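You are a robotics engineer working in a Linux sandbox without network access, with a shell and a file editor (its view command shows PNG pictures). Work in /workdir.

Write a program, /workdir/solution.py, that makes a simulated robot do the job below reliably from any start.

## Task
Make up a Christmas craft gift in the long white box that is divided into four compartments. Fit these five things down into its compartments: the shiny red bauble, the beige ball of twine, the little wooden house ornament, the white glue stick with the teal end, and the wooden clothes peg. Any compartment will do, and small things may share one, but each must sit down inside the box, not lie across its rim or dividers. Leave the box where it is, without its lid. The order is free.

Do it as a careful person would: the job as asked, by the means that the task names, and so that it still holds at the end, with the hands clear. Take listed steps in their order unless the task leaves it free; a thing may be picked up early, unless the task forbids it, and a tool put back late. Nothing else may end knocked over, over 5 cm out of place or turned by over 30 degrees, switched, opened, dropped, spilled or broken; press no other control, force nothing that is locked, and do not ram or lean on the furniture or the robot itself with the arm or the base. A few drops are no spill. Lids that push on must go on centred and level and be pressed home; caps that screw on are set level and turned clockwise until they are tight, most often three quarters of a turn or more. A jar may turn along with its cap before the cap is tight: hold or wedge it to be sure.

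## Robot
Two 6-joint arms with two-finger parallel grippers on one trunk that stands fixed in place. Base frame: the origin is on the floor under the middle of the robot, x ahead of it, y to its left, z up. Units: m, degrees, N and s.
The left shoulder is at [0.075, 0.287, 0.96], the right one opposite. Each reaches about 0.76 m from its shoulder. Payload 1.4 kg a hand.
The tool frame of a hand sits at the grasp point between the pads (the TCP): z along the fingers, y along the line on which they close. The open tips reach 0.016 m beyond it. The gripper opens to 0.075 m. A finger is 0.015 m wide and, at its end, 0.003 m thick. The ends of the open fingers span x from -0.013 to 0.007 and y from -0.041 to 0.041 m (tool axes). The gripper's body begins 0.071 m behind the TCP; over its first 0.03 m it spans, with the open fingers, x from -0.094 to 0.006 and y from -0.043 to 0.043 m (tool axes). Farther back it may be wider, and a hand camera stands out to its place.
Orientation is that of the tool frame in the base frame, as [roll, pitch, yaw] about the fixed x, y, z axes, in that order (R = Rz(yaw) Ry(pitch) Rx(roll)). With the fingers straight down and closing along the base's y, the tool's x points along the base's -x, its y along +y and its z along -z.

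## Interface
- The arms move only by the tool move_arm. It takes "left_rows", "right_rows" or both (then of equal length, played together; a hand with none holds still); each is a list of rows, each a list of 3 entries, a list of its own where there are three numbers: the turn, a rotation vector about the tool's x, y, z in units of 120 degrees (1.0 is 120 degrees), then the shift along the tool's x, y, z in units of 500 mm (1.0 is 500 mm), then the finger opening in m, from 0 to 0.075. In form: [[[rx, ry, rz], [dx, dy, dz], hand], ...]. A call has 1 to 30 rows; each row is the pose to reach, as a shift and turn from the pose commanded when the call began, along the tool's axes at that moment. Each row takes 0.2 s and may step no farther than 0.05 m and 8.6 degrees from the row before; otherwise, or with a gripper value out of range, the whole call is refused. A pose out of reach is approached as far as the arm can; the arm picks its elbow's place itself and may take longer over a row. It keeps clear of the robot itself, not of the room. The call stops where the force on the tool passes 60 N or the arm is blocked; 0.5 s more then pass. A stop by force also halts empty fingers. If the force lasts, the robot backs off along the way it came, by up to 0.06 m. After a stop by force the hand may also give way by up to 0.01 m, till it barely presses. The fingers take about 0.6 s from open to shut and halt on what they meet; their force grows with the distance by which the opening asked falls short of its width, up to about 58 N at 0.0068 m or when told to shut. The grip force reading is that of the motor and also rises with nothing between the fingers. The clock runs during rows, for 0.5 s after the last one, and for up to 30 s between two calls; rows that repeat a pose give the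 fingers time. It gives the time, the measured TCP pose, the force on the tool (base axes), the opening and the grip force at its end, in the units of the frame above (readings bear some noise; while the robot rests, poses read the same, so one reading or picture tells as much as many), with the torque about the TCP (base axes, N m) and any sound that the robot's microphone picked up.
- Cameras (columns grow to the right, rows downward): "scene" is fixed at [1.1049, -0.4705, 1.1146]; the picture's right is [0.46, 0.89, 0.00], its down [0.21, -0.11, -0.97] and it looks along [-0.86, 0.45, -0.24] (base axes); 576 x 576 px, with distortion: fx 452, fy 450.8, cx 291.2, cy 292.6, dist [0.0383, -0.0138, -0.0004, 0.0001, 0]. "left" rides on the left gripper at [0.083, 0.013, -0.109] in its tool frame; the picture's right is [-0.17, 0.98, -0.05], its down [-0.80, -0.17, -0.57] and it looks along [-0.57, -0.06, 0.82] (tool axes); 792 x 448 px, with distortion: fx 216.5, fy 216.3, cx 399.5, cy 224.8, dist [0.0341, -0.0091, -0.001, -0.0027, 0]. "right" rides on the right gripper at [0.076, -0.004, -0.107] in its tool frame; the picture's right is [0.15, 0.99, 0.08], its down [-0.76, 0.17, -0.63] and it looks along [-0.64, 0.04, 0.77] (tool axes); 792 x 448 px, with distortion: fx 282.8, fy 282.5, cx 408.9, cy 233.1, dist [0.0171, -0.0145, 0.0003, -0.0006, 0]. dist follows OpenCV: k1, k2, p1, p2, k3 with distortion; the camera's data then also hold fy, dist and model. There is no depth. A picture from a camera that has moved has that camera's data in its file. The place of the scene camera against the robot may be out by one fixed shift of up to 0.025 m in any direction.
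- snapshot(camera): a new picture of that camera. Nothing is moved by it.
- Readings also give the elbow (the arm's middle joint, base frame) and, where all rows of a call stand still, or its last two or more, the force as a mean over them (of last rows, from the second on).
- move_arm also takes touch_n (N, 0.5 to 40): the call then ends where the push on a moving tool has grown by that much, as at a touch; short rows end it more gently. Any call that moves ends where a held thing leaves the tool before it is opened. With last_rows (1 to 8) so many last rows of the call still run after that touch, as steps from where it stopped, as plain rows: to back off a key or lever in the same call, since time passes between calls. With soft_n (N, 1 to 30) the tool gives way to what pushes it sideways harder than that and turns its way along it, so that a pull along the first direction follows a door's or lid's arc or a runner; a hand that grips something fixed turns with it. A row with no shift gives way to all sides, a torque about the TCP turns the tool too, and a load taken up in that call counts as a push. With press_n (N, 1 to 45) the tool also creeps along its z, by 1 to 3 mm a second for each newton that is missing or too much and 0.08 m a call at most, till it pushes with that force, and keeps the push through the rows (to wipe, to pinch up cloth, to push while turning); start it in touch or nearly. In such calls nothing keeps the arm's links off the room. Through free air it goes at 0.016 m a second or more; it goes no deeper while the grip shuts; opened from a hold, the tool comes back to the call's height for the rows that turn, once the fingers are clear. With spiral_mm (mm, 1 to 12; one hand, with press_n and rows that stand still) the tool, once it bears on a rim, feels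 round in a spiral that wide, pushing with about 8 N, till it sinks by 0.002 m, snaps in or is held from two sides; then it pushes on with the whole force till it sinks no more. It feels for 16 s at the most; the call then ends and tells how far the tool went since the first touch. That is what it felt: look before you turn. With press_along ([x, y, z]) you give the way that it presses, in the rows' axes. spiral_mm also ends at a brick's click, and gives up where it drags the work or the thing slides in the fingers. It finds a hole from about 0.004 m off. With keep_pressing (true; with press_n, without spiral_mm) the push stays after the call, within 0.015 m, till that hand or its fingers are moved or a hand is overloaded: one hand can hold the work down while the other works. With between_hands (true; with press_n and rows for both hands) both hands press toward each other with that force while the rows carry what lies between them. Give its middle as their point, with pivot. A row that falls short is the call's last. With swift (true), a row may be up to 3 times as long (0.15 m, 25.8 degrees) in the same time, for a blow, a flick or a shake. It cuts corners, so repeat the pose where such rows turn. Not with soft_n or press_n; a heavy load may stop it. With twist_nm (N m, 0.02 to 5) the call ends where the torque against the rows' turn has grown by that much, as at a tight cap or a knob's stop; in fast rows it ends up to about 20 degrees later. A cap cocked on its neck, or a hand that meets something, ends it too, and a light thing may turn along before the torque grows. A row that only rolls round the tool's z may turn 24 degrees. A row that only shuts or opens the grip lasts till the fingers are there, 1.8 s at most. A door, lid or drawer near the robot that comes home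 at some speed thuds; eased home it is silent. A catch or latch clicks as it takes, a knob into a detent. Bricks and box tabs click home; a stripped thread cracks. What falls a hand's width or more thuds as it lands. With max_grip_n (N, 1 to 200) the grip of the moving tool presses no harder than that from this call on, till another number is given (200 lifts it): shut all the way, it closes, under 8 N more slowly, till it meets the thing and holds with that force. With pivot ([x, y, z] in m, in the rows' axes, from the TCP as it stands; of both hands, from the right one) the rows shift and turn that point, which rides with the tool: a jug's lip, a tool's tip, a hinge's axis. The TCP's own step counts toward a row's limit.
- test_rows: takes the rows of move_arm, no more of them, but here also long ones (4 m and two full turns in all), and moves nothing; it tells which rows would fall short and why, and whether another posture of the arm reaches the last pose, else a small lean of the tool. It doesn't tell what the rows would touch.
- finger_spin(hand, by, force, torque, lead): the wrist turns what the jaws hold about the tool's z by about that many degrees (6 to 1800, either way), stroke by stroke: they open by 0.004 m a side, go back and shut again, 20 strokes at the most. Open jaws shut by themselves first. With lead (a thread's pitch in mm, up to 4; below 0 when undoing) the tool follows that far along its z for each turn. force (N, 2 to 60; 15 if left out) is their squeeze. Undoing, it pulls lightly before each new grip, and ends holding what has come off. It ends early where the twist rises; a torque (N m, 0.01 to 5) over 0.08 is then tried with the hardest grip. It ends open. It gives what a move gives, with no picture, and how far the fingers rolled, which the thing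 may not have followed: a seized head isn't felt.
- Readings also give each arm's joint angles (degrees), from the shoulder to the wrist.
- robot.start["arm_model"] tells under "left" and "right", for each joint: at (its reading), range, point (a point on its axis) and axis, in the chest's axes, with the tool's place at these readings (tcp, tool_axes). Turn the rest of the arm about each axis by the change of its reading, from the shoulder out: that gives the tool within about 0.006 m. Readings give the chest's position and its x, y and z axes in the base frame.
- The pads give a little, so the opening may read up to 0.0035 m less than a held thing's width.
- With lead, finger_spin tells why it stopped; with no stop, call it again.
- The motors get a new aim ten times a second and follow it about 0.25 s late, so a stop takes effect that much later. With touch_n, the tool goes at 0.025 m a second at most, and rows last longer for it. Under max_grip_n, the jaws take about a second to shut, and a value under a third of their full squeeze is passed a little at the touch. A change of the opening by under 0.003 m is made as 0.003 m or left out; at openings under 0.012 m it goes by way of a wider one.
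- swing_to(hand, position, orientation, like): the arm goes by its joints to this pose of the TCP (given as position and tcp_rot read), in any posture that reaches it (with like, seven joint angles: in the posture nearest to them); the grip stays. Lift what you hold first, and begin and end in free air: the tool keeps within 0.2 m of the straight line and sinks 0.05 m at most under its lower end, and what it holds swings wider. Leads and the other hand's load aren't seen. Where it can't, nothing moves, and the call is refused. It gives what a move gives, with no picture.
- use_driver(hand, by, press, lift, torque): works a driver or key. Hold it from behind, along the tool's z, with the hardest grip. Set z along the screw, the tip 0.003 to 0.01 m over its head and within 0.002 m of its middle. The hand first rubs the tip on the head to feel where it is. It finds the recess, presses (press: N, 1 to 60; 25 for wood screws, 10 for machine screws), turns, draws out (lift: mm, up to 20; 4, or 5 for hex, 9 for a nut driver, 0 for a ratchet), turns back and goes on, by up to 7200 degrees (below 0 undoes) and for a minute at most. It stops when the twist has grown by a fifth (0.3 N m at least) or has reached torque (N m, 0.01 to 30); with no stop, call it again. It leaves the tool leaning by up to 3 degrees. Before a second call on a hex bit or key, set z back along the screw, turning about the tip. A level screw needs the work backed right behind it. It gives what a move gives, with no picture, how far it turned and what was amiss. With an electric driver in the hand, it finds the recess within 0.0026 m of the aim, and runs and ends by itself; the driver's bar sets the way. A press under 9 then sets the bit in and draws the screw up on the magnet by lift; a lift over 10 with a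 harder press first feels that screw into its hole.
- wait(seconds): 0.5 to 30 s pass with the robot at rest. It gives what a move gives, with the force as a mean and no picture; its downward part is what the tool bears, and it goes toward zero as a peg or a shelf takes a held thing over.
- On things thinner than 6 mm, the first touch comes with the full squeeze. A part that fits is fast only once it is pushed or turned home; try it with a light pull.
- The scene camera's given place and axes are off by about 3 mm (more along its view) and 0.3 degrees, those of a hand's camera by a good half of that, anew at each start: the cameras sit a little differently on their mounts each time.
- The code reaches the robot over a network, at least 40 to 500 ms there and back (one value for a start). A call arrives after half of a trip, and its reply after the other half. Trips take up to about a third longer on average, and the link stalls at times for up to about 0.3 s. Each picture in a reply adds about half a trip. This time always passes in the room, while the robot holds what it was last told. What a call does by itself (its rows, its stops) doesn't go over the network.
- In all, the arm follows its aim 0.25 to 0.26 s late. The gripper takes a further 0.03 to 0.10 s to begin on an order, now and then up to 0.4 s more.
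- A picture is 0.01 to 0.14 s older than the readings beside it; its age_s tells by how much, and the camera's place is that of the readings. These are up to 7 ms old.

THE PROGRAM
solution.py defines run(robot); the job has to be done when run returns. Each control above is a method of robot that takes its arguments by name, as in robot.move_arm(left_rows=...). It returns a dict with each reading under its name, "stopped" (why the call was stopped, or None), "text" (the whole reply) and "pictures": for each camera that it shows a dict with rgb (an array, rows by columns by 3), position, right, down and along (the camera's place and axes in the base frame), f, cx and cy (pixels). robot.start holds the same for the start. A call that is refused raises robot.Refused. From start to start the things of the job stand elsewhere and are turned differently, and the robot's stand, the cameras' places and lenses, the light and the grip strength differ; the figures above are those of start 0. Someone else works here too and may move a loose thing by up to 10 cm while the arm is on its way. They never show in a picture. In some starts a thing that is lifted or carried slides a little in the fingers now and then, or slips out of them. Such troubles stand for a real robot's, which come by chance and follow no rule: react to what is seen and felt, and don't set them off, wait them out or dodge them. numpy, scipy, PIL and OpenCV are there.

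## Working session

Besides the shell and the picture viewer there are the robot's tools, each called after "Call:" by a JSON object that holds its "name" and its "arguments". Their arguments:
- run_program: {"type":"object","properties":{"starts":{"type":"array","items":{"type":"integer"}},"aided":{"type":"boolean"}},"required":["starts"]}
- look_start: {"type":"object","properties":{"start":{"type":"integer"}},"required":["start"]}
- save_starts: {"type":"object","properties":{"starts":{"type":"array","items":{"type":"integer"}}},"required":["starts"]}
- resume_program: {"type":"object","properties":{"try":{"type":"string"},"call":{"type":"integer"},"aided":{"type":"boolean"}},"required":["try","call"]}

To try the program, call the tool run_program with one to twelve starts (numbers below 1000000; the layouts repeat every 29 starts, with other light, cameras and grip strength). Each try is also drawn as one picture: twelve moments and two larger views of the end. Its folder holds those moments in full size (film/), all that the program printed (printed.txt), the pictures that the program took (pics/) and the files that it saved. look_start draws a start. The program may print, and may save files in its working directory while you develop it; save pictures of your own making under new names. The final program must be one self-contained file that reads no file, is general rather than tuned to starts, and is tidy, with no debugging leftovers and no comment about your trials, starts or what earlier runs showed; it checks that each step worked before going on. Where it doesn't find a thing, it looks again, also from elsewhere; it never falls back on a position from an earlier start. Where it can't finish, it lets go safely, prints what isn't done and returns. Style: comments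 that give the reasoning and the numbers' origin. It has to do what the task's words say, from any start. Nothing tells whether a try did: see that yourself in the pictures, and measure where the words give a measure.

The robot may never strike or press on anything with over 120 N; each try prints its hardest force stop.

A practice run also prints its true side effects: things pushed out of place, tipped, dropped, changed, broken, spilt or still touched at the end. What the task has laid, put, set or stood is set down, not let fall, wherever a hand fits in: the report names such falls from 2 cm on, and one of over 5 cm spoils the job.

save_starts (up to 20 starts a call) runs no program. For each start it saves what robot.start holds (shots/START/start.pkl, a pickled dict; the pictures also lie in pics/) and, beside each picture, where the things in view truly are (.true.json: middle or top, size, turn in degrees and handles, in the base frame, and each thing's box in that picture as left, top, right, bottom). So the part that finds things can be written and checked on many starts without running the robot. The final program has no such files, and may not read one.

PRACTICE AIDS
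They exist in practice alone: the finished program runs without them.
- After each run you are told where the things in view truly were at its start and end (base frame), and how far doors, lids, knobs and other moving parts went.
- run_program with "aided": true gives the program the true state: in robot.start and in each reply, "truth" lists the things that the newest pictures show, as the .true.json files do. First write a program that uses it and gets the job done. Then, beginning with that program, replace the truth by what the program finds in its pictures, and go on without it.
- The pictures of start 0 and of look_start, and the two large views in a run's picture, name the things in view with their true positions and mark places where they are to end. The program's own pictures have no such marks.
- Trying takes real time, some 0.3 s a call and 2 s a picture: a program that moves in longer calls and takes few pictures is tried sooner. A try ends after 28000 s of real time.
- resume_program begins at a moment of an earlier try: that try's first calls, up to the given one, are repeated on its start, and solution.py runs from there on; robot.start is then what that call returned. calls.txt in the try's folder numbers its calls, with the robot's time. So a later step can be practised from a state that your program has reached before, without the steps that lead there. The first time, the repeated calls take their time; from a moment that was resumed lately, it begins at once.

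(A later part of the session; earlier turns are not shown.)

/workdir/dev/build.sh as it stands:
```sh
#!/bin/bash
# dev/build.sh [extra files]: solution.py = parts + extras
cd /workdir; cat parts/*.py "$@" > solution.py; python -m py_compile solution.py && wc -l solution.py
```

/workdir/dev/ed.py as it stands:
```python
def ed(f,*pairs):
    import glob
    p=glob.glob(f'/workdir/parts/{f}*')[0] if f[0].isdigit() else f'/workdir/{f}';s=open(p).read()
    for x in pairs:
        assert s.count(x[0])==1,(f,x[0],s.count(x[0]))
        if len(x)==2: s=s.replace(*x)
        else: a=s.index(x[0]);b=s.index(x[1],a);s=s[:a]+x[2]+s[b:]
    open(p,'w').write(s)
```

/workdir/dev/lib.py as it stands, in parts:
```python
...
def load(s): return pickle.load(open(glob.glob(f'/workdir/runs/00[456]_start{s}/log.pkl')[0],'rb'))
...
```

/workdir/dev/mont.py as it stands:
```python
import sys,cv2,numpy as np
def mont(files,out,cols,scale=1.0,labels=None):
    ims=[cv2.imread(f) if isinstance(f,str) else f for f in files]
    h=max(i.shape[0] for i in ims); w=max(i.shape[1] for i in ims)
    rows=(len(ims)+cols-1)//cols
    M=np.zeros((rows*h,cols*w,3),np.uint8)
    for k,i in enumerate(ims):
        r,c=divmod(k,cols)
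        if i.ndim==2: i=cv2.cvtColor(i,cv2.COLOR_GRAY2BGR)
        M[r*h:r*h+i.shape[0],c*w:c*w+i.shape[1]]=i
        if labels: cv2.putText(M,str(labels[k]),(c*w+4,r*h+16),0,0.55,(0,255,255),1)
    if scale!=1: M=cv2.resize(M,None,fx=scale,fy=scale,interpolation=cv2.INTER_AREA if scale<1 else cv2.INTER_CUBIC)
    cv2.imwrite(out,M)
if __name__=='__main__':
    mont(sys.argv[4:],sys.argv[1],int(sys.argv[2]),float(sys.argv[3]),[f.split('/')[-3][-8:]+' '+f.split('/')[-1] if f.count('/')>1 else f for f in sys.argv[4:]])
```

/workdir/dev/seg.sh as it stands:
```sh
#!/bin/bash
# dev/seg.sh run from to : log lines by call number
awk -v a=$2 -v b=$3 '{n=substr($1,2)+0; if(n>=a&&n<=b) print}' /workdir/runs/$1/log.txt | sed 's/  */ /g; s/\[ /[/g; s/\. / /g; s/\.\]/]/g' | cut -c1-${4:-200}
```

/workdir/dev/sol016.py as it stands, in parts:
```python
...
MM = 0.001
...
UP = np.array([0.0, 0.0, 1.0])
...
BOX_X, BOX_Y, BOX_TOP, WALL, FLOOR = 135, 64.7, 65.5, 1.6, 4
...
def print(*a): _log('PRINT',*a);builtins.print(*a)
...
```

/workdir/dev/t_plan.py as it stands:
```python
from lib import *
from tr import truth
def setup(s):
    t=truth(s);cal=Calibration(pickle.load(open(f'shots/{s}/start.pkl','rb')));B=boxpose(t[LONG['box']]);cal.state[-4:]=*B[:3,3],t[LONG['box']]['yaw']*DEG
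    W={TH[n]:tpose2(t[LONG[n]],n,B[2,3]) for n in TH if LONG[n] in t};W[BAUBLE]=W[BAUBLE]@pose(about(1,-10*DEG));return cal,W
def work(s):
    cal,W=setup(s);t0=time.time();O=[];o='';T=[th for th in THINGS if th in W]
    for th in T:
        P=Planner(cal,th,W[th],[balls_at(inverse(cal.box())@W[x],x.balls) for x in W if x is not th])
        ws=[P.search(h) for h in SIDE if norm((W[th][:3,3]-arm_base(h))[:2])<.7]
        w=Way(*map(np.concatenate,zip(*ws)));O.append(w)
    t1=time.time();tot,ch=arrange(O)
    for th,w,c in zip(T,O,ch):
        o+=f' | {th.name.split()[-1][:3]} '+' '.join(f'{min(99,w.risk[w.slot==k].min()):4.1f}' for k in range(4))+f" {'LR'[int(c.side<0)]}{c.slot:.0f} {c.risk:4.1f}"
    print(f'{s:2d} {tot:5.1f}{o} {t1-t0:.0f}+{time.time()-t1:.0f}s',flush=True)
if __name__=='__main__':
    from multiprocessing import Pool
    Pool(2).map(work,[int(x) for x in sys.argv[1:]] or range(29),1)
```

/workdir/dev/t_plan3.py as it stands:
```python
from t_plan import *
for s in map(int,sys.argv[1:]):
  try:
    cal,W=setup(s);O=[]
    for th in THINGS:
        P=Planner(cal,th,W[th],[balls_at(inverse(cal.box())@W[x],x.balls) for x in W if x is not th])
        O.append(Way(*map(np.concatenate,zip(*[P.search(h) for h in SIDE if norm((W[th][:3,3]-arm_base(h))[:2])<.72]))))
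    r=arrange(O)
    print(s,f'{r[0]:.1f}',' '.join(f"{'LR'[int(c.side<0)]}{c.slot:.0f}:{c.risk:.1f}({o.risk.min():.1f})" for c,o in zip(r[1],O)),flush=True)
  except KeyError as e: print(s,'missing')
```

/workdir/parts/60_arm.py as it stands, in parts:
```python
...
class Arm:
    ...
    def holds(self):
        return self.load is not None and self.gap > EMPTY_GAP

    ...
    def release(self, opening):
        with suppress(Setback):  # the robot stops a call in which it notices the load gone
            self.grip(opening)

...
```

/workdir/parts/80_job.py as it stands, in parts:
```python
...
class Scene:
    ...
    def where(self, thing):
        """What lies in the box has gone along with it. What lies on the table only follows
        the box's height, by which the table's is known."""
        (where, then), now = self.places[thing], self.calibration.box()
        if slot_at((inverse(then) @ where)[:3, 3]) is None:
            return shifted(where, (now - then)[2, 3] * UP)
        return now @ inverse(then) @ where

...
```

Call:
{"name": "run_program", "arguments": {"starts": [65,64,42,62,54,67], "aided": true}}

```text
start 65: the program ran to its end; ended at 533 s after 258 calls; force stops 0; side effects: none; picture: runs/018_start65/film.png
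truly, at the start (base frame, m): boxed bauble middle [0.465, -0.239, 0.791], turned -91.0 degrees; divided bauble box middle [0.623, -0.029, 0.793], turned 177.0 degrees; ball of twine middle [0.524, 0.231, 0.79], turned 107.0 degrees; wooden house ornament middle [0.632, 0.231, 0.806], turned 7.0 degrees; glue stick middle [0.598, -0.269, 0.772], turned -91.0 degrees; clothes peg middle [0.394, -0.054, 0.765], turned -100.0 degrees
truly, at the end (base frame, m): boxed bauble middle [0.594, -0.032, 0.783], turned 96.0 degrees; divided bauble box middle [0.624, -0.025, 0.793], turned 179.0 degrees; ball of twine middle [0.656, -0.038, 0.794], turned 60.0 degrees; wooden house ornament middle [0.596, -0.075, 0.818], turned 26.0 degrees; glue stick middle [0.517, -0.028, 0.776], turned 8.0 degrees; clothes peg middle [0.543, -0.018, 0.769], turned -82.0 degrees
truly, parts that move: left table drawer slides from 0 (shut) to 320 (open) mm: 0 at the start, 0 to 0 on the way, 0 at the end; right table drawer slides from 0 (shut) to 320 (open) mm: 0 at the start, 0 to 0 on the way, 0 at the end; green fold-out ornament cover turns from 0 (shut) to 355 (open) degrees: -0 at the start, -0 to -0 on the way, -0 at the end; brown fold-out ornament cover turns from 0 (shut) to 355 (open) degrees: 354.7 at the start, 354.7 to 354.7 on the way, 354.7 at the end
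The clothes peg: it is not where it was.
All five things sit in the box's compartments.

start 64: the program ran to its end; ended at 429 s after 230 calls; force stops 0; side effects: none; picture: runs/018_start64/film.png
truly, at the start (base frame, m): boxed bauble middle [0.466, -0.274, 0.787], turned -93.0 degrees; divided bauble box middle [0.643, -0.037, 0.789], turned 37.0 degrees; ball of twine middle [0.457, 0.188, 0.786], turned -7.0 degrees; wooden house ornament middle [0.504, 0.274, 0.802], turned -80.0 degrees; glue stick middle [0.614, -0.307, 0.768], turned -91.0 degrees; clothes peg middle [0.389, -0.181, 0.76], turned 81.0 degrees
truly, at the end (base frame, m): boxed bauble middle [0.67, -0.023, 0.782], turned 62.0 degrees; divided bauble box middle [0.643, -0.037, 0.789], turned 37.0 degrees; ball of twine middle [0.615, -0.058, 0.79], turned -10.0 degrees; wooden house ornament middle [0.534, -0.093, 0.806], turned 156.0 degrees; glue stick middle [0.579, -0.086, 0.772], turned -143.0 degrees; clothes peg middle [0.575, -0.112, 0.764], turned -53.0 degrees
truly, parts that move: left table drawer slides from 0 (shut) to 320 (open) mm: 0 at the start, 0 to 0 on the way, 0 at the end; right table drawer slides from 0 (shut) to 320 (open) mm: 0 at the start, 0 to 0 on the way, 0 at the end; green fold-out ornament cover turns from 0 (shut) to 355 (open) degrees: -0 at the start, -0 to -0 on the way, -0 at the end; brown fold-out ornament cover turns from 0 (shut) to 355 (open) degrees: 354.7 at the start, 354.7 to 354.7 on the way, 354.7 at the end
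The clothes peg: it is not where it was.
All five things sit in the box's compartments.

start 42: the program ran to its end; ended at 461 s after 213 calls; force stops 0; side effects: none; picture: runs/018_start42/film.png
truly, at the start (base frame, m): boxed bauble middle [0.448, -0.266, 0.783], turned -92.0 degrees; divided bauble box middle [0.626, -0.064, 0.785], turned -178.0 degrees; ball of twine middle [0.427, 0.277, 0.781], turned -159.0 degrees; wooden house ornament middle [0.63, 0.107, 0.798], turned 73.0 degrees; glue stick middle [0.58, -0.285, 0.764], turned -74.0 degrees; clothes peg middle [0.495, -0.189, 0.757], turned 162.0 degrees
truly, at the end (base frame, m): boxed bauble middle [0.654, -0.053, 0.786], turned -43.0 degrees; divided bauble box middle [0.628, -0.064, 0.785], turned -177.0 degrees; ball of twine middle [0.594, -0.066, 0.794], turned 176.0 degrees; wooden house ornament middle [0.72, -0.066, 0.802], turned 19.0 degrees; glue stick middle [0.531, -0.068, 0.768], turned 2.0 degrees; clothes peg middle [0.609, -0.078, 0.761], turned -86.0 degrees
truly, parts that move: left table drawer slides from 0 (shut) to 320 (open) mm: 0 at the start, 0 to 0 on the way, 0 at the end; right table drawer slides from 0 (shut) to 320 (open) mm: 0 at the start, 0 to 0 on the way, 0 at the end; green fold-out ornament cover turns from 0 (shut) to 355 (open) degrees: -0 at the start, -0 to -0 on the way, -0 at the end; brown fold-out ornament cover turns from 0 (shut) to 355 (open) degrees: 354.7 at the start, 354.7 to 354.7 on the way, 354.7 at the end
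All five things sit in the box's compartments.

start 62: the program ran to its end; ended at 363 s after 206 calls; force stops 0; side effects: none; picture: runs/018_start62/film.png
truly, at the start (base frame, m): boxed bauble middle [0.409, -0.315, 0.787], turned -95.0 degrees; divided bauble box middle [0.463, 0.001, 0.788], turned 40.0 degrees; ball of twine middle [0.501, 0.243, 0.785], turned 22.0 degrees; wooden house ornament middle [0.678, 0.022, 0.801], turned 37.0 degrees; glue stick middle [0.553, -0.352, 0.768], turned -87.0 degrees; clothes peg middle [0.375, -0.179, 0.76], turned -102.0 degrees; small green fold-out paper ornament middle [0.617, -0.351, 0.756], turned -160.0 degrees; green fold-out ornament cover middle [0.63, -0.331, 0.758], turned to -0.0 degrees (shut 0.0, open 355.0); right table drawer middle [0.518, -0.341, 0.649], slid to 0.0 (shut 0.0, open 0.32)
truly, at the end (base frame, m): boxed bauble middle [0.487, 0.022, 0.783], turned 53.0 degrees; divided bauble box middle [0.462, 0.002, 0.788], turned 40.0 degrees; ball of twine middle [0.543, 0.061, 0.789], turned 21.0 degrees; wooden house ornament middle [0.435, 0.005, 0.805], turned -25.0 degrees; glue stick middle [0.378, -0.07, 0.772], turned -140.0 degrees; clothes peg middle [0.438, -0.04, 0.764], turned -48.0 degrees
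truly, parts that move: green fold-out ornament cover turns from 0 (shut) to 355 (open) degrees: -0 at the start, -0 to -0 on the way, -0 at the end; right table drawer slides from 0 (shut) to 320 (open) mm: 0 at the start, 0 to 0 on the way, 0 at the end; left table drawer slides from 0 (shut) to 320 (open) mm: 0 at the start, 0 to 0 on the way, 0 at the end; brown fold-out ornament cover turns from 0 (shut) to 355 (open) degrees: 354.7 at the start, 354.7 to 354.7 on the way, 354.7 at the end
All five things sit in the box's compartments.

start 54: the program ran to its end; ended at 860 s after 409 calls; force stops 0; side effects: twine on the floor; picture: runs/018_start54/film.png
truly, at the start (base frame, m): boxed bauble middle [0.483, -0.215, 0.785], turned -86.0 degrees; divided bauble box middle [0.6, 0.057, 0.787], turned 160.0 degrees; ball of twine middle [0.51, 0.353, 0.784], turned -70.0 degrees; wooden house ornament middle [0.473, 0.256, 0.8], turned -153.0 degrees; glue stick middle [0.613, -0.234, 0.766], turned -86.0 degrees; clothes peg middle [0.406, -0.075, 0.759], turned -90.0 degrees
truly, at the end (base frame, m): boxed bauble middle [0.628, 0.045, 0.781], turned -10.0 degrees; divided bauble box middle [0.601, 0.057, 0.787], turned 160.0 degrees; ball of twine middle [0.106, 1.189, 0.025], turned -72.0 degrees; wooden house ornament middle [0.558, 0.097, 0.804], turned 100.0 degrees; glue stick middle [0.573, 0.062, 0.771], turned -21.0 degrees; clothes peg middle [0.591, 0.05, 0.763], turned -110.0 degrees
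truly, parts that move: left table drawer slides from 0 (shut) to 320 (open) mm: 0 at the start, 0 to 0 on the way, 0 at the end; right table drawer slides from 0 (shut) to 320 (open) mm: 0 at the start, 0 to 0 on the way, 0 at the end; green fold-out ornament cover turns from 0 (shut) to 355 (open) degrees: -0 at the start, -0 to -0 on the way, -0 at the end; brown fold-out ornament cover turns from 0 (shut) to 355 (open) degrees: 354.7 at the start, 354.7 to 354.7 on the way, 354.7 at the end
The ball of twine: the left arm stopped: stopped in row 13 (left hand): the held thing left the tool; the commanded pose is now the measured one.
The ball of twine: it is not where it was.
The ball of twine: it is not where it was.
The ball of twine: there is no safe way to take it and put it in.
Not done: the ball of twine is not in the box.

start 67: the program ran to its end; ended at 435 s after 226 calls; force stops 0; side effects: none; picture: runs/018_start67/film.png
truly, at the start (base frame, m): boxed bauble middle [0.403, -0.267, 0.789], turned -94.0 degrees; divided bauble box middle [0.515, -0.052, 0.791], turned 83.0 degrees; ball of twine middle [0.414, 0.292, 0.788], turned -134.0 degrees; wooden house ornament middle [0.519, 0.287, 0.804], turned 90.0 degrees; glue stick middle [0.532, -0.287, 0.77], turned -100.0 degrees; clothes peg middle [0.375, -0.154, 0.763], turned 154.0 degrees; right table drawer middle [0.512, -0.292, 0.651], slid to 0.0 (shut 0.0, open 0.32); green fold-out ornament cover middle [0.633, -0.284, 0.76], turned to -0.0 degrees (shut 0.0, open 355.0); small green fold-out paper ornament middle [0.632, -0.308, 0.759], turned -130.0 degrees
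truly, at the end (base frame, m): boxed bauble middle [0.52, -0.081, 0.795], turned 135.0 degrees; divided bauble box middle [0.515, -0.052, 0.791], turned 83.0 degrees; ball of twine middle [0.532, 0.046, 0.792], turned -151.0 degrees; wooden house ornament middle [0.519, -0.021, 0.808], turned 25.0 degrees; glue stick middle [0.503, -0.153, 0.774], turned -98.0 degrees; clothes peg middle [0.504, -0.067, 0.767], turned -174.0 degrees
truly, parts that move: right table drawer slides from 0 (shut) to 320 (open) mm: 0 at the start, 0 to 0 on the way, 0 at the end; green fold-out ornament cover turns from 0 (shut) to 355 (open) degrees: -0 at the start, -0 to -0 on the way, -0 at the end; left table drawer slides from 0 (shut) to 320 (open) mm: 0 at the start, 0 to 0 on the way, 0 at the end; brown fold-out ornament cover turns from 0 (shut) to 355 (open) degrees: 354.7 at the start, 354.7 to 354.7 on the way, 354.7 at the end
All five things sit in the box's compartments.
```

```bash
cd /workdir && cat > dev/sum.sh <<'E'
#!/bin/bash
for d in /workdir/runs/$1_*; do echo "== $(basename $d)"; grep -h -E "PRINT|ODD" $d/log.txt | grep -v "All five" | sed -E "s/; the commanded pose is now the measured one//g" | cut -c1-150; grep -E " grip " $d/log.txt | awk '{printf "%s/%s/%s ", $4,$6,$7} END {print ""}'; grep -E " find " $d/log.txt | sed -E 's/^\[([0-9]+).* ([a-z]+) \[[0-9, ]+\] \(.*-> ([-0-9.]+).*/\1 \2 \3/' | awk '$3<0.62{printf "%s:%s:%s ", $1,$2,$3} END {print ""}'; done
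E
chmod +x dev/sum.sh; dev/sum.sh 018
```

```text
== 018_start42
0.0/11.1/25.6 19.1/19.1/0.1 15.8/16.1/0.0 0.0/24.1/17.2 32.1/30.7/0.2 27.4/27.7/0.2 0.0/54.0/18.0 65.3/64.9/0.0 0.0/61.0/34.9 72.3/72.0/0.2 0.0/22.7/16.7 34.0/33.7/0.0 
99:bauble:0.47 169:peg:0.27 171:peg:0.21 179:house:0.54 208:house:0.58 208:house:0.42 210:peg:0.17 212:peg:0.20 
== 018_start54
[147 276s] ODD {'stopped': 'stopped in row 13 (left hand): the held thing left the tool', 'heard': 'thud, thud, thud', 'stopped in row 13 (left hand)'
[147 276s] PRINT The ball of twine: the left arm stopped: stopped in row 13 (left hand): the held thing left the tool.
[148 279s] ODD {'heard': 'thud'}
[201 409s] PRINT The ball of twine: it is not where it was.
[270 514s] PRINT The ball of twine: it is not where it was.
[273 520s] PRINT The ball of twine: there is no safe way to take it and put it in.
[409 860s] PRINT Not done: the ball of twine is not in the box.
0.0/10.9/25.2 18.9/18.9/0.1 15.6/15.7/0.0 0.0/24.1/17.1 31.8/31.8/0.0 28.5/28.7/0.0 0.0/53.9/16.9 65.2/61.2/0.1 57.9/58.4/0.1 0.0/60.9/35.1 0.0/47.6/17.1 58.9/58.4/0.0 
90:peg:0.15 92:peg:0.13 151:twine:0.16 151:twine:0.44 153:twine:0.21 153:twine:0.35 155:twine:0.22 155:twine:0.37 155:twine:0.38 172:twine:0.30 175:twine:0.58 179:twine:0.61 179:twine:0.61 179:twine:0.57 192:twine:0.48 197:twine:0.29 199:twine:0.38 199:twine:0.61 204:twine:0.45 204:twine:0.49 208:twine:0.46 247:peg:0.00 249:peg:0.16 249:stick:0.45 253:twine:0.54 253:twine:0.55 263:twine:0.39 266:twine:0.27 266:twine:0.43 276:twine:0.59 276:twine:0.57 280:twine:0.44 280:twine:0.43 280:twine:0.32 297:twine:0.28 300:twine:0.54 300:twine:0.58 304:twine:0.51 304:twine:0.48 304:twine:0.38 317:twine:0.43 319:twine:0.20 319:twine:0.58 321:twine:0.17 321:twine:0.25 323:twine:0.34 323:twine:0.43 323:twine:0.32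 337:twine:0.41 342:twine:0.58 344:twine:0.57 344:twine:0.50 361:twine:0.31 364:twine:0.54 364:twine:0.55 366:twine:0.46 368:twine:0.44 381:twine:0.41 383:twine:0.22 383:twine:0.39 385:twine:0.30 387:twine:0.26 387:twine:0.27 387:twine:0.35 401:twine:0.43 408:twine:0.40 
== 018_start62
0.0/11.7/20.6 19.7/19.8/0.0 16.5/16.7/0.0 0.0/24.2/15.8 32.2/30.8/0.0 27.5/27.7/0.1 0.0/53.7/16.3 65.0/64.7/0.0 0.0/61.2/31.8 72.5/72.2/0.1 0.0/23.1/16.4 30.9/30.8/0.0 27.5/27.9/0.0 
203:stick:0.20 
== 018_start64
[33 118s] PRINT The clothes peg: it is not where it was.
0.0/11.6/23.1 19.6/19.5/0.1 16.2/16.5/0.0 0.0/24.0/17.0 31.9/31.9/0.1 28.6/28.9/0.1 0.0/53.9/17.6 65.2/64.9/0.0 0.0/60.9/35.1 71.9/71.6/0.0 0.0/22.4/15.5 30.2/30.2/0.0 26.9/27.2/0.1 
30:peg:0.13 106:peg:0.53 108:peg:0.40 227:peg:0.06 229:peg:0.60 
== 018_start65
[33 143s] PRINT The clothes peg: it is not where it was.
0.0/12.0/17.6 20.0/20.0/0.1 16.7/16.9/1.0 20.0/20.0/0.0 16.7/16.9/0.1 0.0/24.2/16.9 32.2/32.0/0.1 28.7/27.6/0.0 0.0/54.1/17.4 65.4/65.0/0.1 0.0/60.6/34.3 71.9/71.5/0.2 0.0/22.1/15.7 33.4/33.3/0.0 
17:house:0.57 30:peg:0.11 33:peg:0.14 249:house:0.61 249:house:0.60 255:bauble:0.40 
== 018_start67
0.0/12.0/17.9 20.0/20.0/0.1 16.7/17.0/0.0 0.0/24.0/16.7 32.0/29.0/0.0 25.7/26.0/0.2 32.0/32.0/0.1 28.7/29.0/0.1 0.0/53.7/17.4 65.0/61.2/0.0 57.9/58.3/0.0 0.0/61.0/35.5 72.3/72.0/0.0 0.0/47.5/17.5 58.8/58.5/0.1 
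135:bauble:0.51 135:bauble:0.50 139:peg:0.16 141:peg:0.22 186:house:0.61 186:house:0.60 223:peg:0.02 225:peg:0.51 
```

```bash
cd /workdir && dev/seg.sh 018_start54 138 151 190; python - <<'E'
import pickle
r=pickle.load(open('runs/018_start54/rec.pkl','rb'))
for n in (145,146,147,148): print(n,{k:v for k,v in r[n].items() if k in('t','left_position','left_tcp_rot','left_finger_gap','left_grip_force','heard')})
E
cd runs; python ../dev/mont.py /tmp/m.png 2 0.62 018_start42/b212.jpg 018_start65/b257.jpg 018_start67/b225.jpg 018_start65/b255.jpg
```

```text
[138 262s] mv l at [-184.4 240 87.7] err [-0.2 -0.8 -0.2] F [-1.8, -1.0, 0.6] gap 74.9 trim [0.4 -0.1 1.1] j3 69
[138 262s] lower (0.022,) miss [0.5 0.7 0.2]
[139 263s] mv l at [-183.7 240.1 79.2] err [0.7 -0 1.4] F [0.6, 0.5, 2.6] gap 74.9 trim [0.6 0.2 1.2] j3 71
[140 264s] mv l at [-184.5 239.9 67.7] err [-0.1 -0.4 -0 ] F [1.0, -0.8, 2.1] gap 74.9 trim [0.3 0.3 0.4] j3 72
[141 265s] mv l at [-184.6 240.1 57.7] err [-0.3 -0.3 -0 ] F [-4.2, -0.5, 1.7] gap 74.9 trim [0.4 0.4 0.4] j3 73
[142 266s] mv l at [-182.9 240.7 48.8] err [1.3 0.2 1 ] F [0.8, -1.7, 1.3] gap 74.9 trim [0.6 0.5 0.4] j3 74
[143 267s] mv l at [-184.5 240.5 37.7] err [-0.3 -0.2 -0 ] F [-4.7, -1.6, 2.8] gap 74.9 trim [0 0.6 -0.2] j3 75
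[144 268s] mv l at [-184.1 240.3 27.8] err [0.1 -0.5 -0 ] F [-0.3, -0.1, 1.1] gap 74.9 trim [0.2 0.7 -0.2] j3 76
[144 268s] lower () miss [0.1 0.5 0 ]
[145 269s] grip 0.0 gap 60.9 35.1 at [-186 240.2 25.8]
[146 272s] mv l at [-187.7 240 139.1] err [-1.7 -0.3 -5.8] F [0.4, 0.1, -3.3] gap 60.9 trim [0.2 0.9 -0.2] j3 59
[147 276s] ODD {'stopped': 'stopped in row 13 (left hand): the held thing left the tool; the commanded pose is now the measured one', 'heard': 'thud, thud, thud', 'stopped in row 13 (left ha
[147 276s] PRINT The ball of twine: the left arm stopped: stopped in row 13 (left hand): the held thing left the tool; the commanded pose is now the measured one.
[148 279s] ODD {'heard': 'thud'}
[149 280s] mv l at [-184.6 239 186.2] err [0.7 -0.5 -0.7] F [10.5, 0.5, 3.2] gap 0.0 trim [0.2 0.9 -0.2] j3 51
[150 283s] mv l at [-123.7 275.8 150.2] err [0.9 -0.7 0.1] F [2.9, 0.5, 0.6] gap 74.5 trim [0.2 0.9 -0.2] j3 50
[151 283s] pic 151 left tilt 18 cant -15 lean 9
[151 283s] box in pic 151 None 0.00 seen 0.00 [602.1 57.4 760.7] -20.6
[151 283s] find ball of twine [151] (0.042, 0.75) -> 0.16 [-189.3 244.1 141.6] rpy[-0 1 17] ERR [660.8 -650.1 870.9] 0s
[151 283s] find ball of twine [151] (0.126, 0.75) -> 0.44 [-189.3 244.1 141.6] rpy[-0 1 17] ERR [660.8 -650.1 870.9] 1s
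145 {'t': 269.1, 'left_position': [0.5087, 0.3504, 0.7811], 'left_tcp_rot': [179.8, 16.7, -74.5], 'left_finger_gap': 0.0609, 'left_grip_force': 35.1}
146 {'t': 272.1, 'left_position': [0.5084, 0.3504, 0.8937], 'left_tcp_rot': [178.7, 16.9, -74.8], 'left_finger_gap': 0.0609, 'left_grip_force': 34.7}
147 {'t': 276.1, 'left_position': [0.5126, 0.1824, 0.9003], 'left_tcp_rot': [179.7, 10.5, -150.8], 'left_finger_gap': 0.0255, 'left_grip_force': 0.0, 'heard': 'thud, thud, thud'}
148 {'t': 278.7, 'left_position': [0.51, 0.3491, 0.8964], 'left_tcp_rot': [179.3, 16.6, -74.8], 'left_finger_gap': 0.0, 'left_grip_force': 46.3, 'heard': 'thud'}
```

View /tmp/m.png

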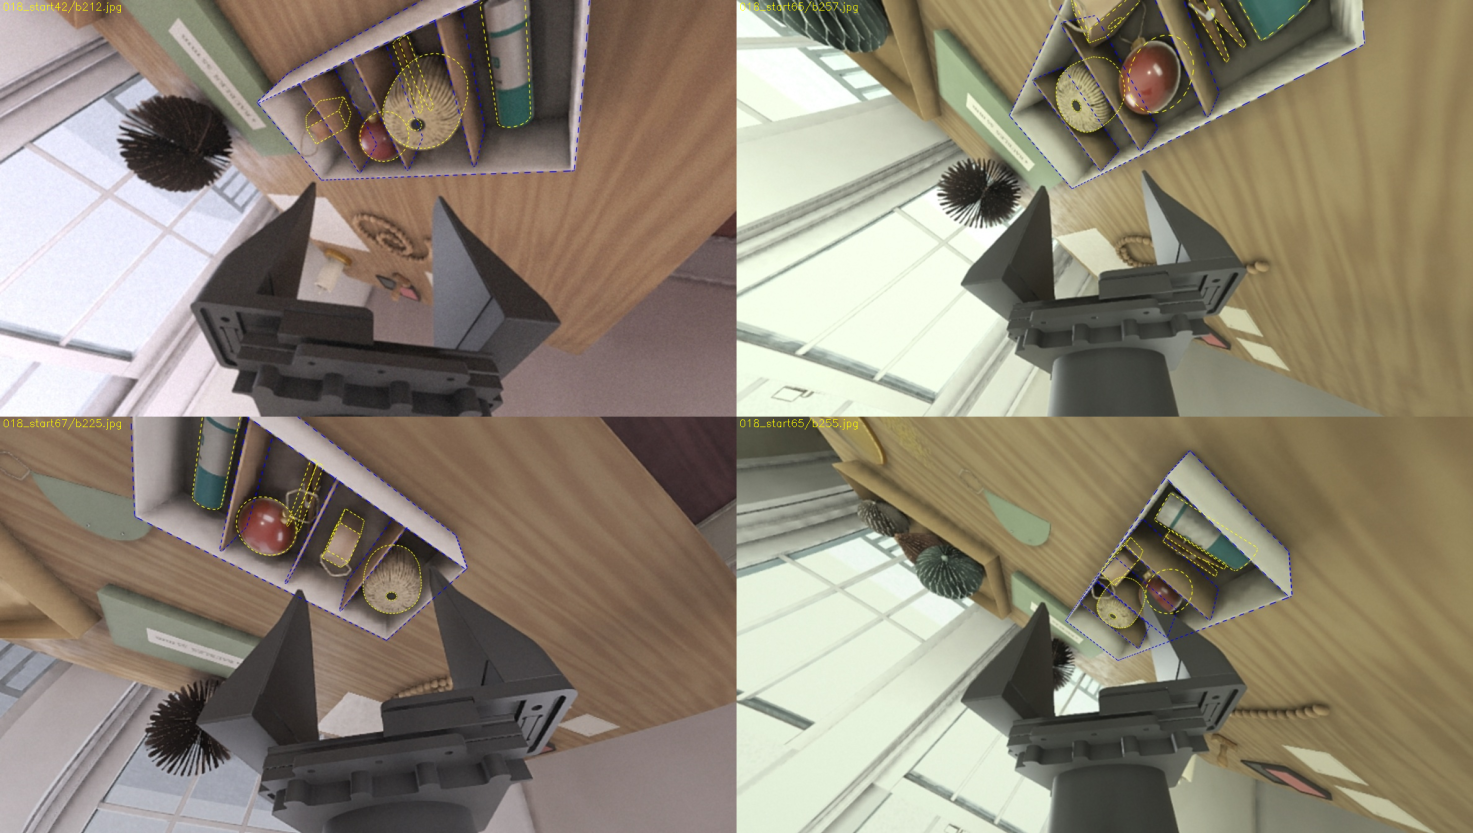

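```bash
cd /workdir && grep -E "PLAN" runs/018_start65/log.txt | cut -c1-200 | sed -E 's/sk\[[^]]*\] grasp \[[^]]*\]//' | sed -n '6,30p'; dev/seg.sh 018_start65 228 252 170 | grep -v "pic " ; cd runs; python ../dev/mont.py /tmp/m.png 2 0.7 018_start65/f249.jpg 018_start65/f251.jpg
```

```text
[36 148s] PLAN 11.0 R0 risk 0.8 pick tilt 14 cant   0 lean  14  place tilt 12 cant  -7 lean  10 spot [-93.5 -12.2  11.5] rpy[  7.  -4. -87.] room 12 2
[36 148s] PLAN 11.0 R0 risk 1.8 pick tilt 43 cant   0 lean  43  place tilt 28 cant   4 lean  28 spot [-108.9    9.2   26.3] rpy[  4.  15. 100.] room 5 -0
[36 148s] PLAN 11.0 R1 risk 2.7 pick tilt 31 cant -31 lean  -3  place tilt 32 cant   5 lean  31 spot [-33.8  16.4  38.8] rpy[ 38.  26. -81.] room 5 4
[36 148s] PLAN 11.0 R2 risk 2.5 pick tilt 52 cant  -0 lean  52  place tilt 41 cant   7 lean  40 spot [33.6  4.7 43.5] rpy[ -5.  13. -45.] room -1 3
[36 148s] PLAN 11.0 L1 risk 1.7 pick tilt 52 cant  -0 lean  52  place tilt 42 cant  -4 lean  42 spot [-36.7 -34.9  38.5] rpy[-4. 10. -7.] room 2 2
[75 216s] PLAN 10.2 R0 risk 1.8 pick tilt 33 cant  -0 lean  33  place tilt 22 cant   5 lean  22 spot [-107.2   -4.9   25.3] rpy[ 5. 11. 98.] room 9 -0
[75 216s] PLAN 10.2 R1 risk 2.7 pick tilt 32 cant -32 lean  -1  place tilt 30 cant   8 lean  30 spot [-35.2  17.2  38.9] rpy[ 36.  26. -81.] room 3 4
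[75 216s] PLAN 10.2 R2 risk 2.4 pick tilt 53 cant  -0 lean  53  place tilt 42 cant  11 lean  41 spot [33.5 10.4 41.7] rpy[ -4.  15. -45.] room -1 1
[75 216s] PLAN 10.2 L1 risk 1.6 pick tilt 51 cant  -0 lean  51  place tilt 41 cant  -6 lean  41 spot [-36.7 -30.5  38.6] rpy[-6. 10. -6.] room 3 2
[117 284s] PLAN 7.8 R1 risk 2.7 pick tilt 32 cant -32 lean  -1  place tilt 31 cant   4 lean  31 spot [-35.2  16.7  37.9] rpy[ 34.  25. -81.] room 3 4
[117 284s] PLAN 7.8 R2 risk 2.4 pick tilt 52 cant   0 lean  52  place tilt 40 cant   7 lean  40 spot [33.5  3.8 40.8] rpy[ -5.  13. -45.] room -1 2
[117 284s] PLAN 7.8 L1 risk 1.6 pick tilt 51 cant  -0 lean  51  place tilt 41 cant  -5 lean  41 spot [-36.7 -33.8  38.4] rpy[-5. 10. -6.] room 3 2
[160 361s] PLAN 4.8 L2 risk 2.3 pick tilt 42 cant  -0 lean  42  place tilt 46 cant -19 lean  43 spot [ 33.5 -16.   44.7] rpy[-13. -14. -55.] room 1 -0
[160 361s] PLAN 4.8 L1 risk 2.6 pick tilt 48 cant  -0 lean  48  place tilt 39 cant  -5 lean  39 spot [-36.9 -32.1  40.5] rpy[ -5.  10. -10.] room 2 3
[205 432s] PLAN 2.5 L1 risk 2.5 pick tilt 48 cant  -0 lean  48  place tilt 39 cant  -4 lean  39 spot [-37.  -31.9  40.6] rpy[ -4.  10. -10.] room 2 4
[228 468s] mv l at [-52.4 -27.6 121.2] err [-2.1 1.3 -9.7] F [8.9, -7.1, 1.0] gap 22.1 trim [2.1 -0.5 3.6] j3 33
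[228 468s] lower (0.022,) miss [2 -1.1 10 ]
[229 469s] mv l at [-49.8 -29.1 133.7] err [0.5 -0.3 2.8] F [-9.8, 6.6, -1.9] gap 22.1 trim [2.9 -1 8 ] j3 31
[230 469s] held wooden house [-35.1 -34.3 117.6] rpy[-5 12 -11] ERR [-0.8 0.4 -0.5] ray [9 -2.7 -3.4]
[230 469s] revise 0s L1 risk 1.8 pick tilt 50 cant 1 lean 50 sk[-0 -0] grasp [-0 -0.1 23.3] place tilt 40 cant -4 lean 40 spot [-37 -32 40.6] rpy[-4 10 -10] room 2 2
[231 471s] mv l at [-51.3 -27.2 136.3] err [0.5 1.3 4.7] F [11.8, -8.4, 0.9] gap 22.1 trim [2.6 -0.8 8 ] j3 39
[232 472s] mv l at [-51.6 -27 131.4] err [0.1 1.4 -0.2] F [7.7, -5.1, 0.5] gap 22.1 trim [2.3 -1.3 5.2] j3 39
[232 472s] lower (0.022,) miss [-0.4 -1.3 0.3]
[233 473s] mv l at [-51.3 -28.4 135.4] err [0.5 0 3.8] F [2.6, -1.7, -1.3] gap 22.1 trim [2.2 -1.8 5.3] j3 39
[234 474s] mv l at [-50.1 -30.5 128.1] err [1.2 -2.1 2.3] F [8.4, -5.8, 1.8] gap 22.1 trim [1.9 -1.8 5.3] j3 38
[235 475s] mv l at [-50.2 -28.1 117.7] err [1.1 0.4 1.6] F [11.2, -9.8, 0.7] gap 22.1 trim [1.4 -0.9 3.9] j3 42
[236 476s] mv l at [-52.8 -27.9 102.8] err [-1.3 0.5 -3.7] F [9.4, -7.2, 0.0] gap 22.1 trim [0.8 -1 2.9] j3 46
[237 476s] mv l at [-51.6 -28.8 96.7] err [-0.1 -0.4 -0.2] F [9.3, -8.2, 1.1] gap 22.1 trim [1.3 -1.2 5.2] j3 47
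[238 477s] mv l at [-52 -28.5 86.6] err [-0.5 -0.1 -0.6] F [6.2, -4.4, 1.0] gap 22.1 trim [1.3 -1 5.3] j3 49
[239 478s] mv l at [-52.4 -29.1 77.7] err [-0.8 -0.6 0 ] F [0.5, -0.5, 0.7] gap 22.1 trim [1.5 -0.9 5.8] j3 51
[240 479s] mv l at [-51.4 -29.5 72.6] err [0.2 -1.1 4.6] F [2.6, -2.1, 2.0] gap 22.1 trim [1.8 -0.6 5.8] j3 52
[241 480s] mv l at [-49.5 -30.2 63.2] err [2.2 -1.8 4.9] F [-3.9, 2.7, 1.8] gap 22.1 trim [1.6 -0.2 3 ] j3 54
[242 481s] mv l at [-47.9 -31.6 63.1] err [3.8 -3.2 4.7] F [4.5, -4.3, 1.7] gap 22.1 trim [0.8 0.5 0 ] j3 55
[243 482s] mv l at [-48.3 -32.7 63.2] err [3.4 -4.2 4.9] F [9.5, -9.1, 0.7] gap 22.1 trim [-0.7 1.8 -3 ] j3 56
[244 483s] mv l at [-45.5 -35.3 67.5] err [2.8 -2.7 7.3] F [-12.1, 10.3, -0.4] gap 22.1 trim [1.9 -1.8 5.3] j3 54
[244 483s] lower () miss [-6 7 -9.8]
[245 485s] grip 33.4 gap 33.3 0.0 at [-44.4 -35.6 67.8]
[246 486s] mv l at [-42.1 -35.1 114.7] err [1.8 -3.2 2 ] F [-0.5, -0.3, -2.6] gap 33.3 trim [1.9 -1.8 5.3] j3 46
[247 487s] mv l at [-39.2 -37.7 144 ] err [2.9 -2.7 11.2] F [-9.1, 6.5, -0.5] gap 33.3 trim [1.9 -1.8 5.3] j3 37
[248 491s] mv l at [-8.9 -9.8 146.7] err [0.2 -1.9 2.2] F [-2.8, 1.3, -1.0] gap 74.9 trim [1.9 -1.8 5.3] j3 43
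[249 491s] find wooden house [249] (0.042, 0.75) -> 0.61 [-30.3 -39.3 50.3] rpy[-5 8 -11] ERR [1.2 12.1 10.5] 5s
[249 491s] find wooden house [249] (0.126, 0.75) -> 0.60 [-30.3 -39.3 50.3] rpy[-5 8 -11] ERR [1.2 12.1 10.5] 10s
[250 508s] mv l at [-134.4 43 149.7] err [0.1 -1.5 2.8] F [7.5, -3.7, 1.1] gap 74.9 trim [1.9 -1.8 5.3] j3 73
[251 508s] find wooden house [251] (0.042, 0.75) -> 0.62 [-30.3 -39.3 50.3] rpy[-5 8 -11] ERR [1.2 12.1 10.5] 6s
[251 508s] find wooden house [251] (0.126, 0.75) -> 0.82 [-23.4 -52.3 34 ] rpy[0 -0 173] ERR [2.2 -1.7 -5.3] 1s
[251 508s] find clothes peg [251] (0.021, 0.75) -> 0.69 [-81 9.9 8 ] rpy[0 0 -81] ERR [0.1 4.3 -0.8] 2s
[252 521s] mv l at [-85.7 0.2 153.2] err [3.1 -2.9 5.3] F [-12.1, 8.2, -3.0] gap 74.9 trim [1.9 -1.8 5.3] j3 42
```

View /tmp/m.png

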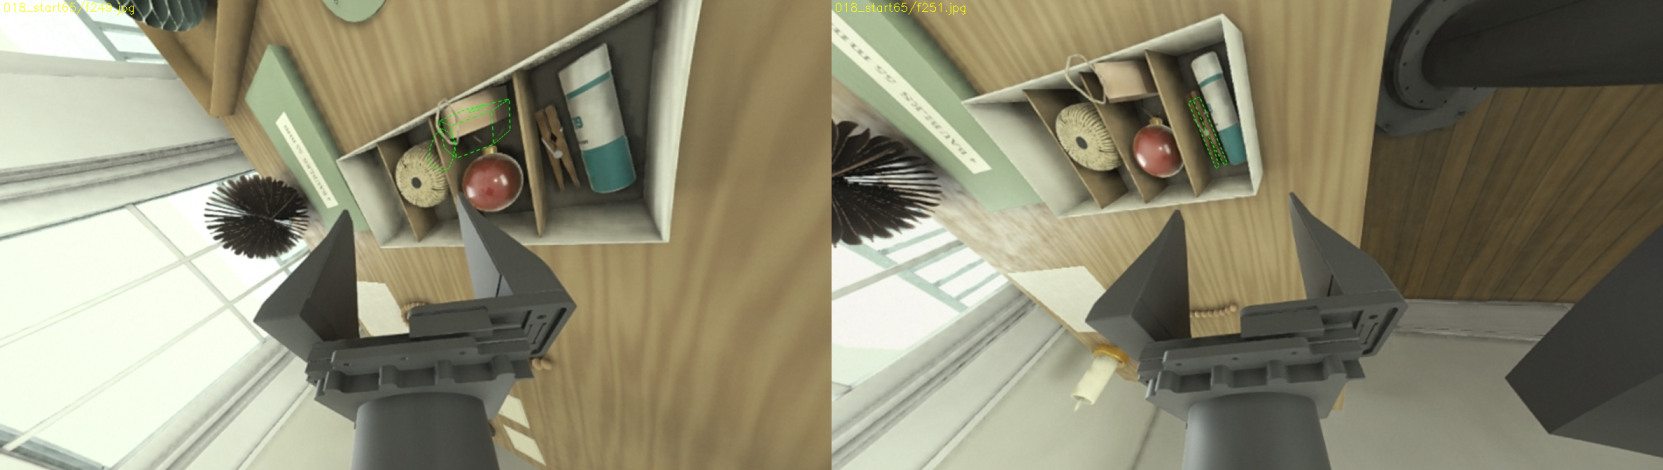

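```bash
cd /workdir/dev && python - <<'E'
from ed import ed
ed('70',
('''        rest = FLOOR * MM - (thing.body.corners @ self.where[2, :3]).min()
        fall = np.maximum(spot[:, 2, 3] - rest, 0)
''','''        heights = thing.body.corners @ self.where[2, :3]
        fall = np.maximum(spot[:, 2, 3] + heights.min() - FLOOR * MM, 0)
'''),
('''        coming = np.concatenate([lying, gripper], 1)
''','''        # It may come to lie on another thing, but only after sinking under the rim.
        sink = np.maximum(fall + np.ptp(heights) - (BOX_TOP - FLOOR) * MM, 0)
        coming = np.concatenate([lying - np.float32(sink[:, None, None] * (*UP, 0)), gripper], 1)
'''))
ed('80',('arm.squeeze < 1:','arm.squeeze < 2:'),
('''        if arm.holds():
            with''','''        if arm.load:
            arm.release(0)  # fingers that have only just lost it need time to shut
        if arm.holds():
            with'''))
ed('25',('outline=0.3,','outline=0.35,'))
E
cd ..; dev/build.sh dev/trace.py;(python dev/t_plan3.py 6 7 13 6 7 13 9 19 > /tmp/a.txt 2>&1 & python dev/t_plan3.py 15 18 25 4 7 23 21 28 > /tmp/b.txt 2>&1; wait); cat /tmp/a.txt /tmp/b.txt
```

```text
1921 solution.py
6 14.3 R1:1.4(0.7) R0:1.4(1.4) R1:4.7(3.1) R2:3.1(0.9) L3:2.5(0.9)
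7 14.4 R3:0.7(0.7) R3:1.6(1.5) R1:4.3(2.4) L2:0.9(0.6) L0:5.0(1.2)
13 12.2 R3:1.1(0.6) R3:1.8(1.3) R1:3.8(2.2) L2:1.1(0.6) R0:3.8(0.4)
6 14.7 R0:0.8(0.8) R0:3.8(1.7) R2:6.4(3.7) R1:0.9(0.9) L3:2.0(1.0)
7 17.9 R3:0.7(0.7) R3:2.1(1.4) R2:2.4(2.4) R0:7.8(0.5) L1:3.0(1.1)
13 11.7 R3:1.0(0.7) R3:1.9(1.1) R1:2.8(2.4) L2:1.3(0.7) R0:4.1(0.4)
9 6.3 R1:0.7(0.7) R0:1.0(0.9) L2:2.6(2.5) L3:0.4(0.4) L1:1.4(0.2)
19 10.1 R1:0.5(0.5) R0:1.1(1.0) R2:2.8(2.4) R3:1.7(0.5) L1:3.1(0.2)
15 13.1 R0:1.0(0.6) R0:1.7(1.3) R2:3.4(2.7) L1:0.8(0.6) L3:3.0(1.0)
18 9.7 R0:0.8(0.7) R0:1.5(1.1) R1:3.4(3.4) R2:1.5(1.5) L3:1.1(0.8)
25 12.5 L3:0.9(0.7) R3:2.7(2.7) L1:2.9(2.3) L2:0.4(0.4) R0:4.9(0.2)
4 11.6 R2:0.8(0.7) R1:1.0(1.0) L3:2.3(1.9) L0:0.3(0.3) L2:7.0(4.0)
7 17.9 R3:0.7(0.7) R3:2.1(1.4) R2:2.4(2.4) R0:7.8(0.5) L1:3.0(1.1)
23 8.8 R1:0.7(0.5) R0:1.3(1.3) R1:3.3(2.4) R2:1.2(0.7) L3:1.2(0.8)
21 10.4 R2:0.7(0.5) R2:2.6(1.7) R3:2.8(2.8) L1:1.0(0.4) L0:2.7(0.3)
28 7.6 R1:1.1(0.8) R3:1.7(1.6) R2:2.9(2.9) L0:0.4(0.4) L1:1.2(1.0)
```

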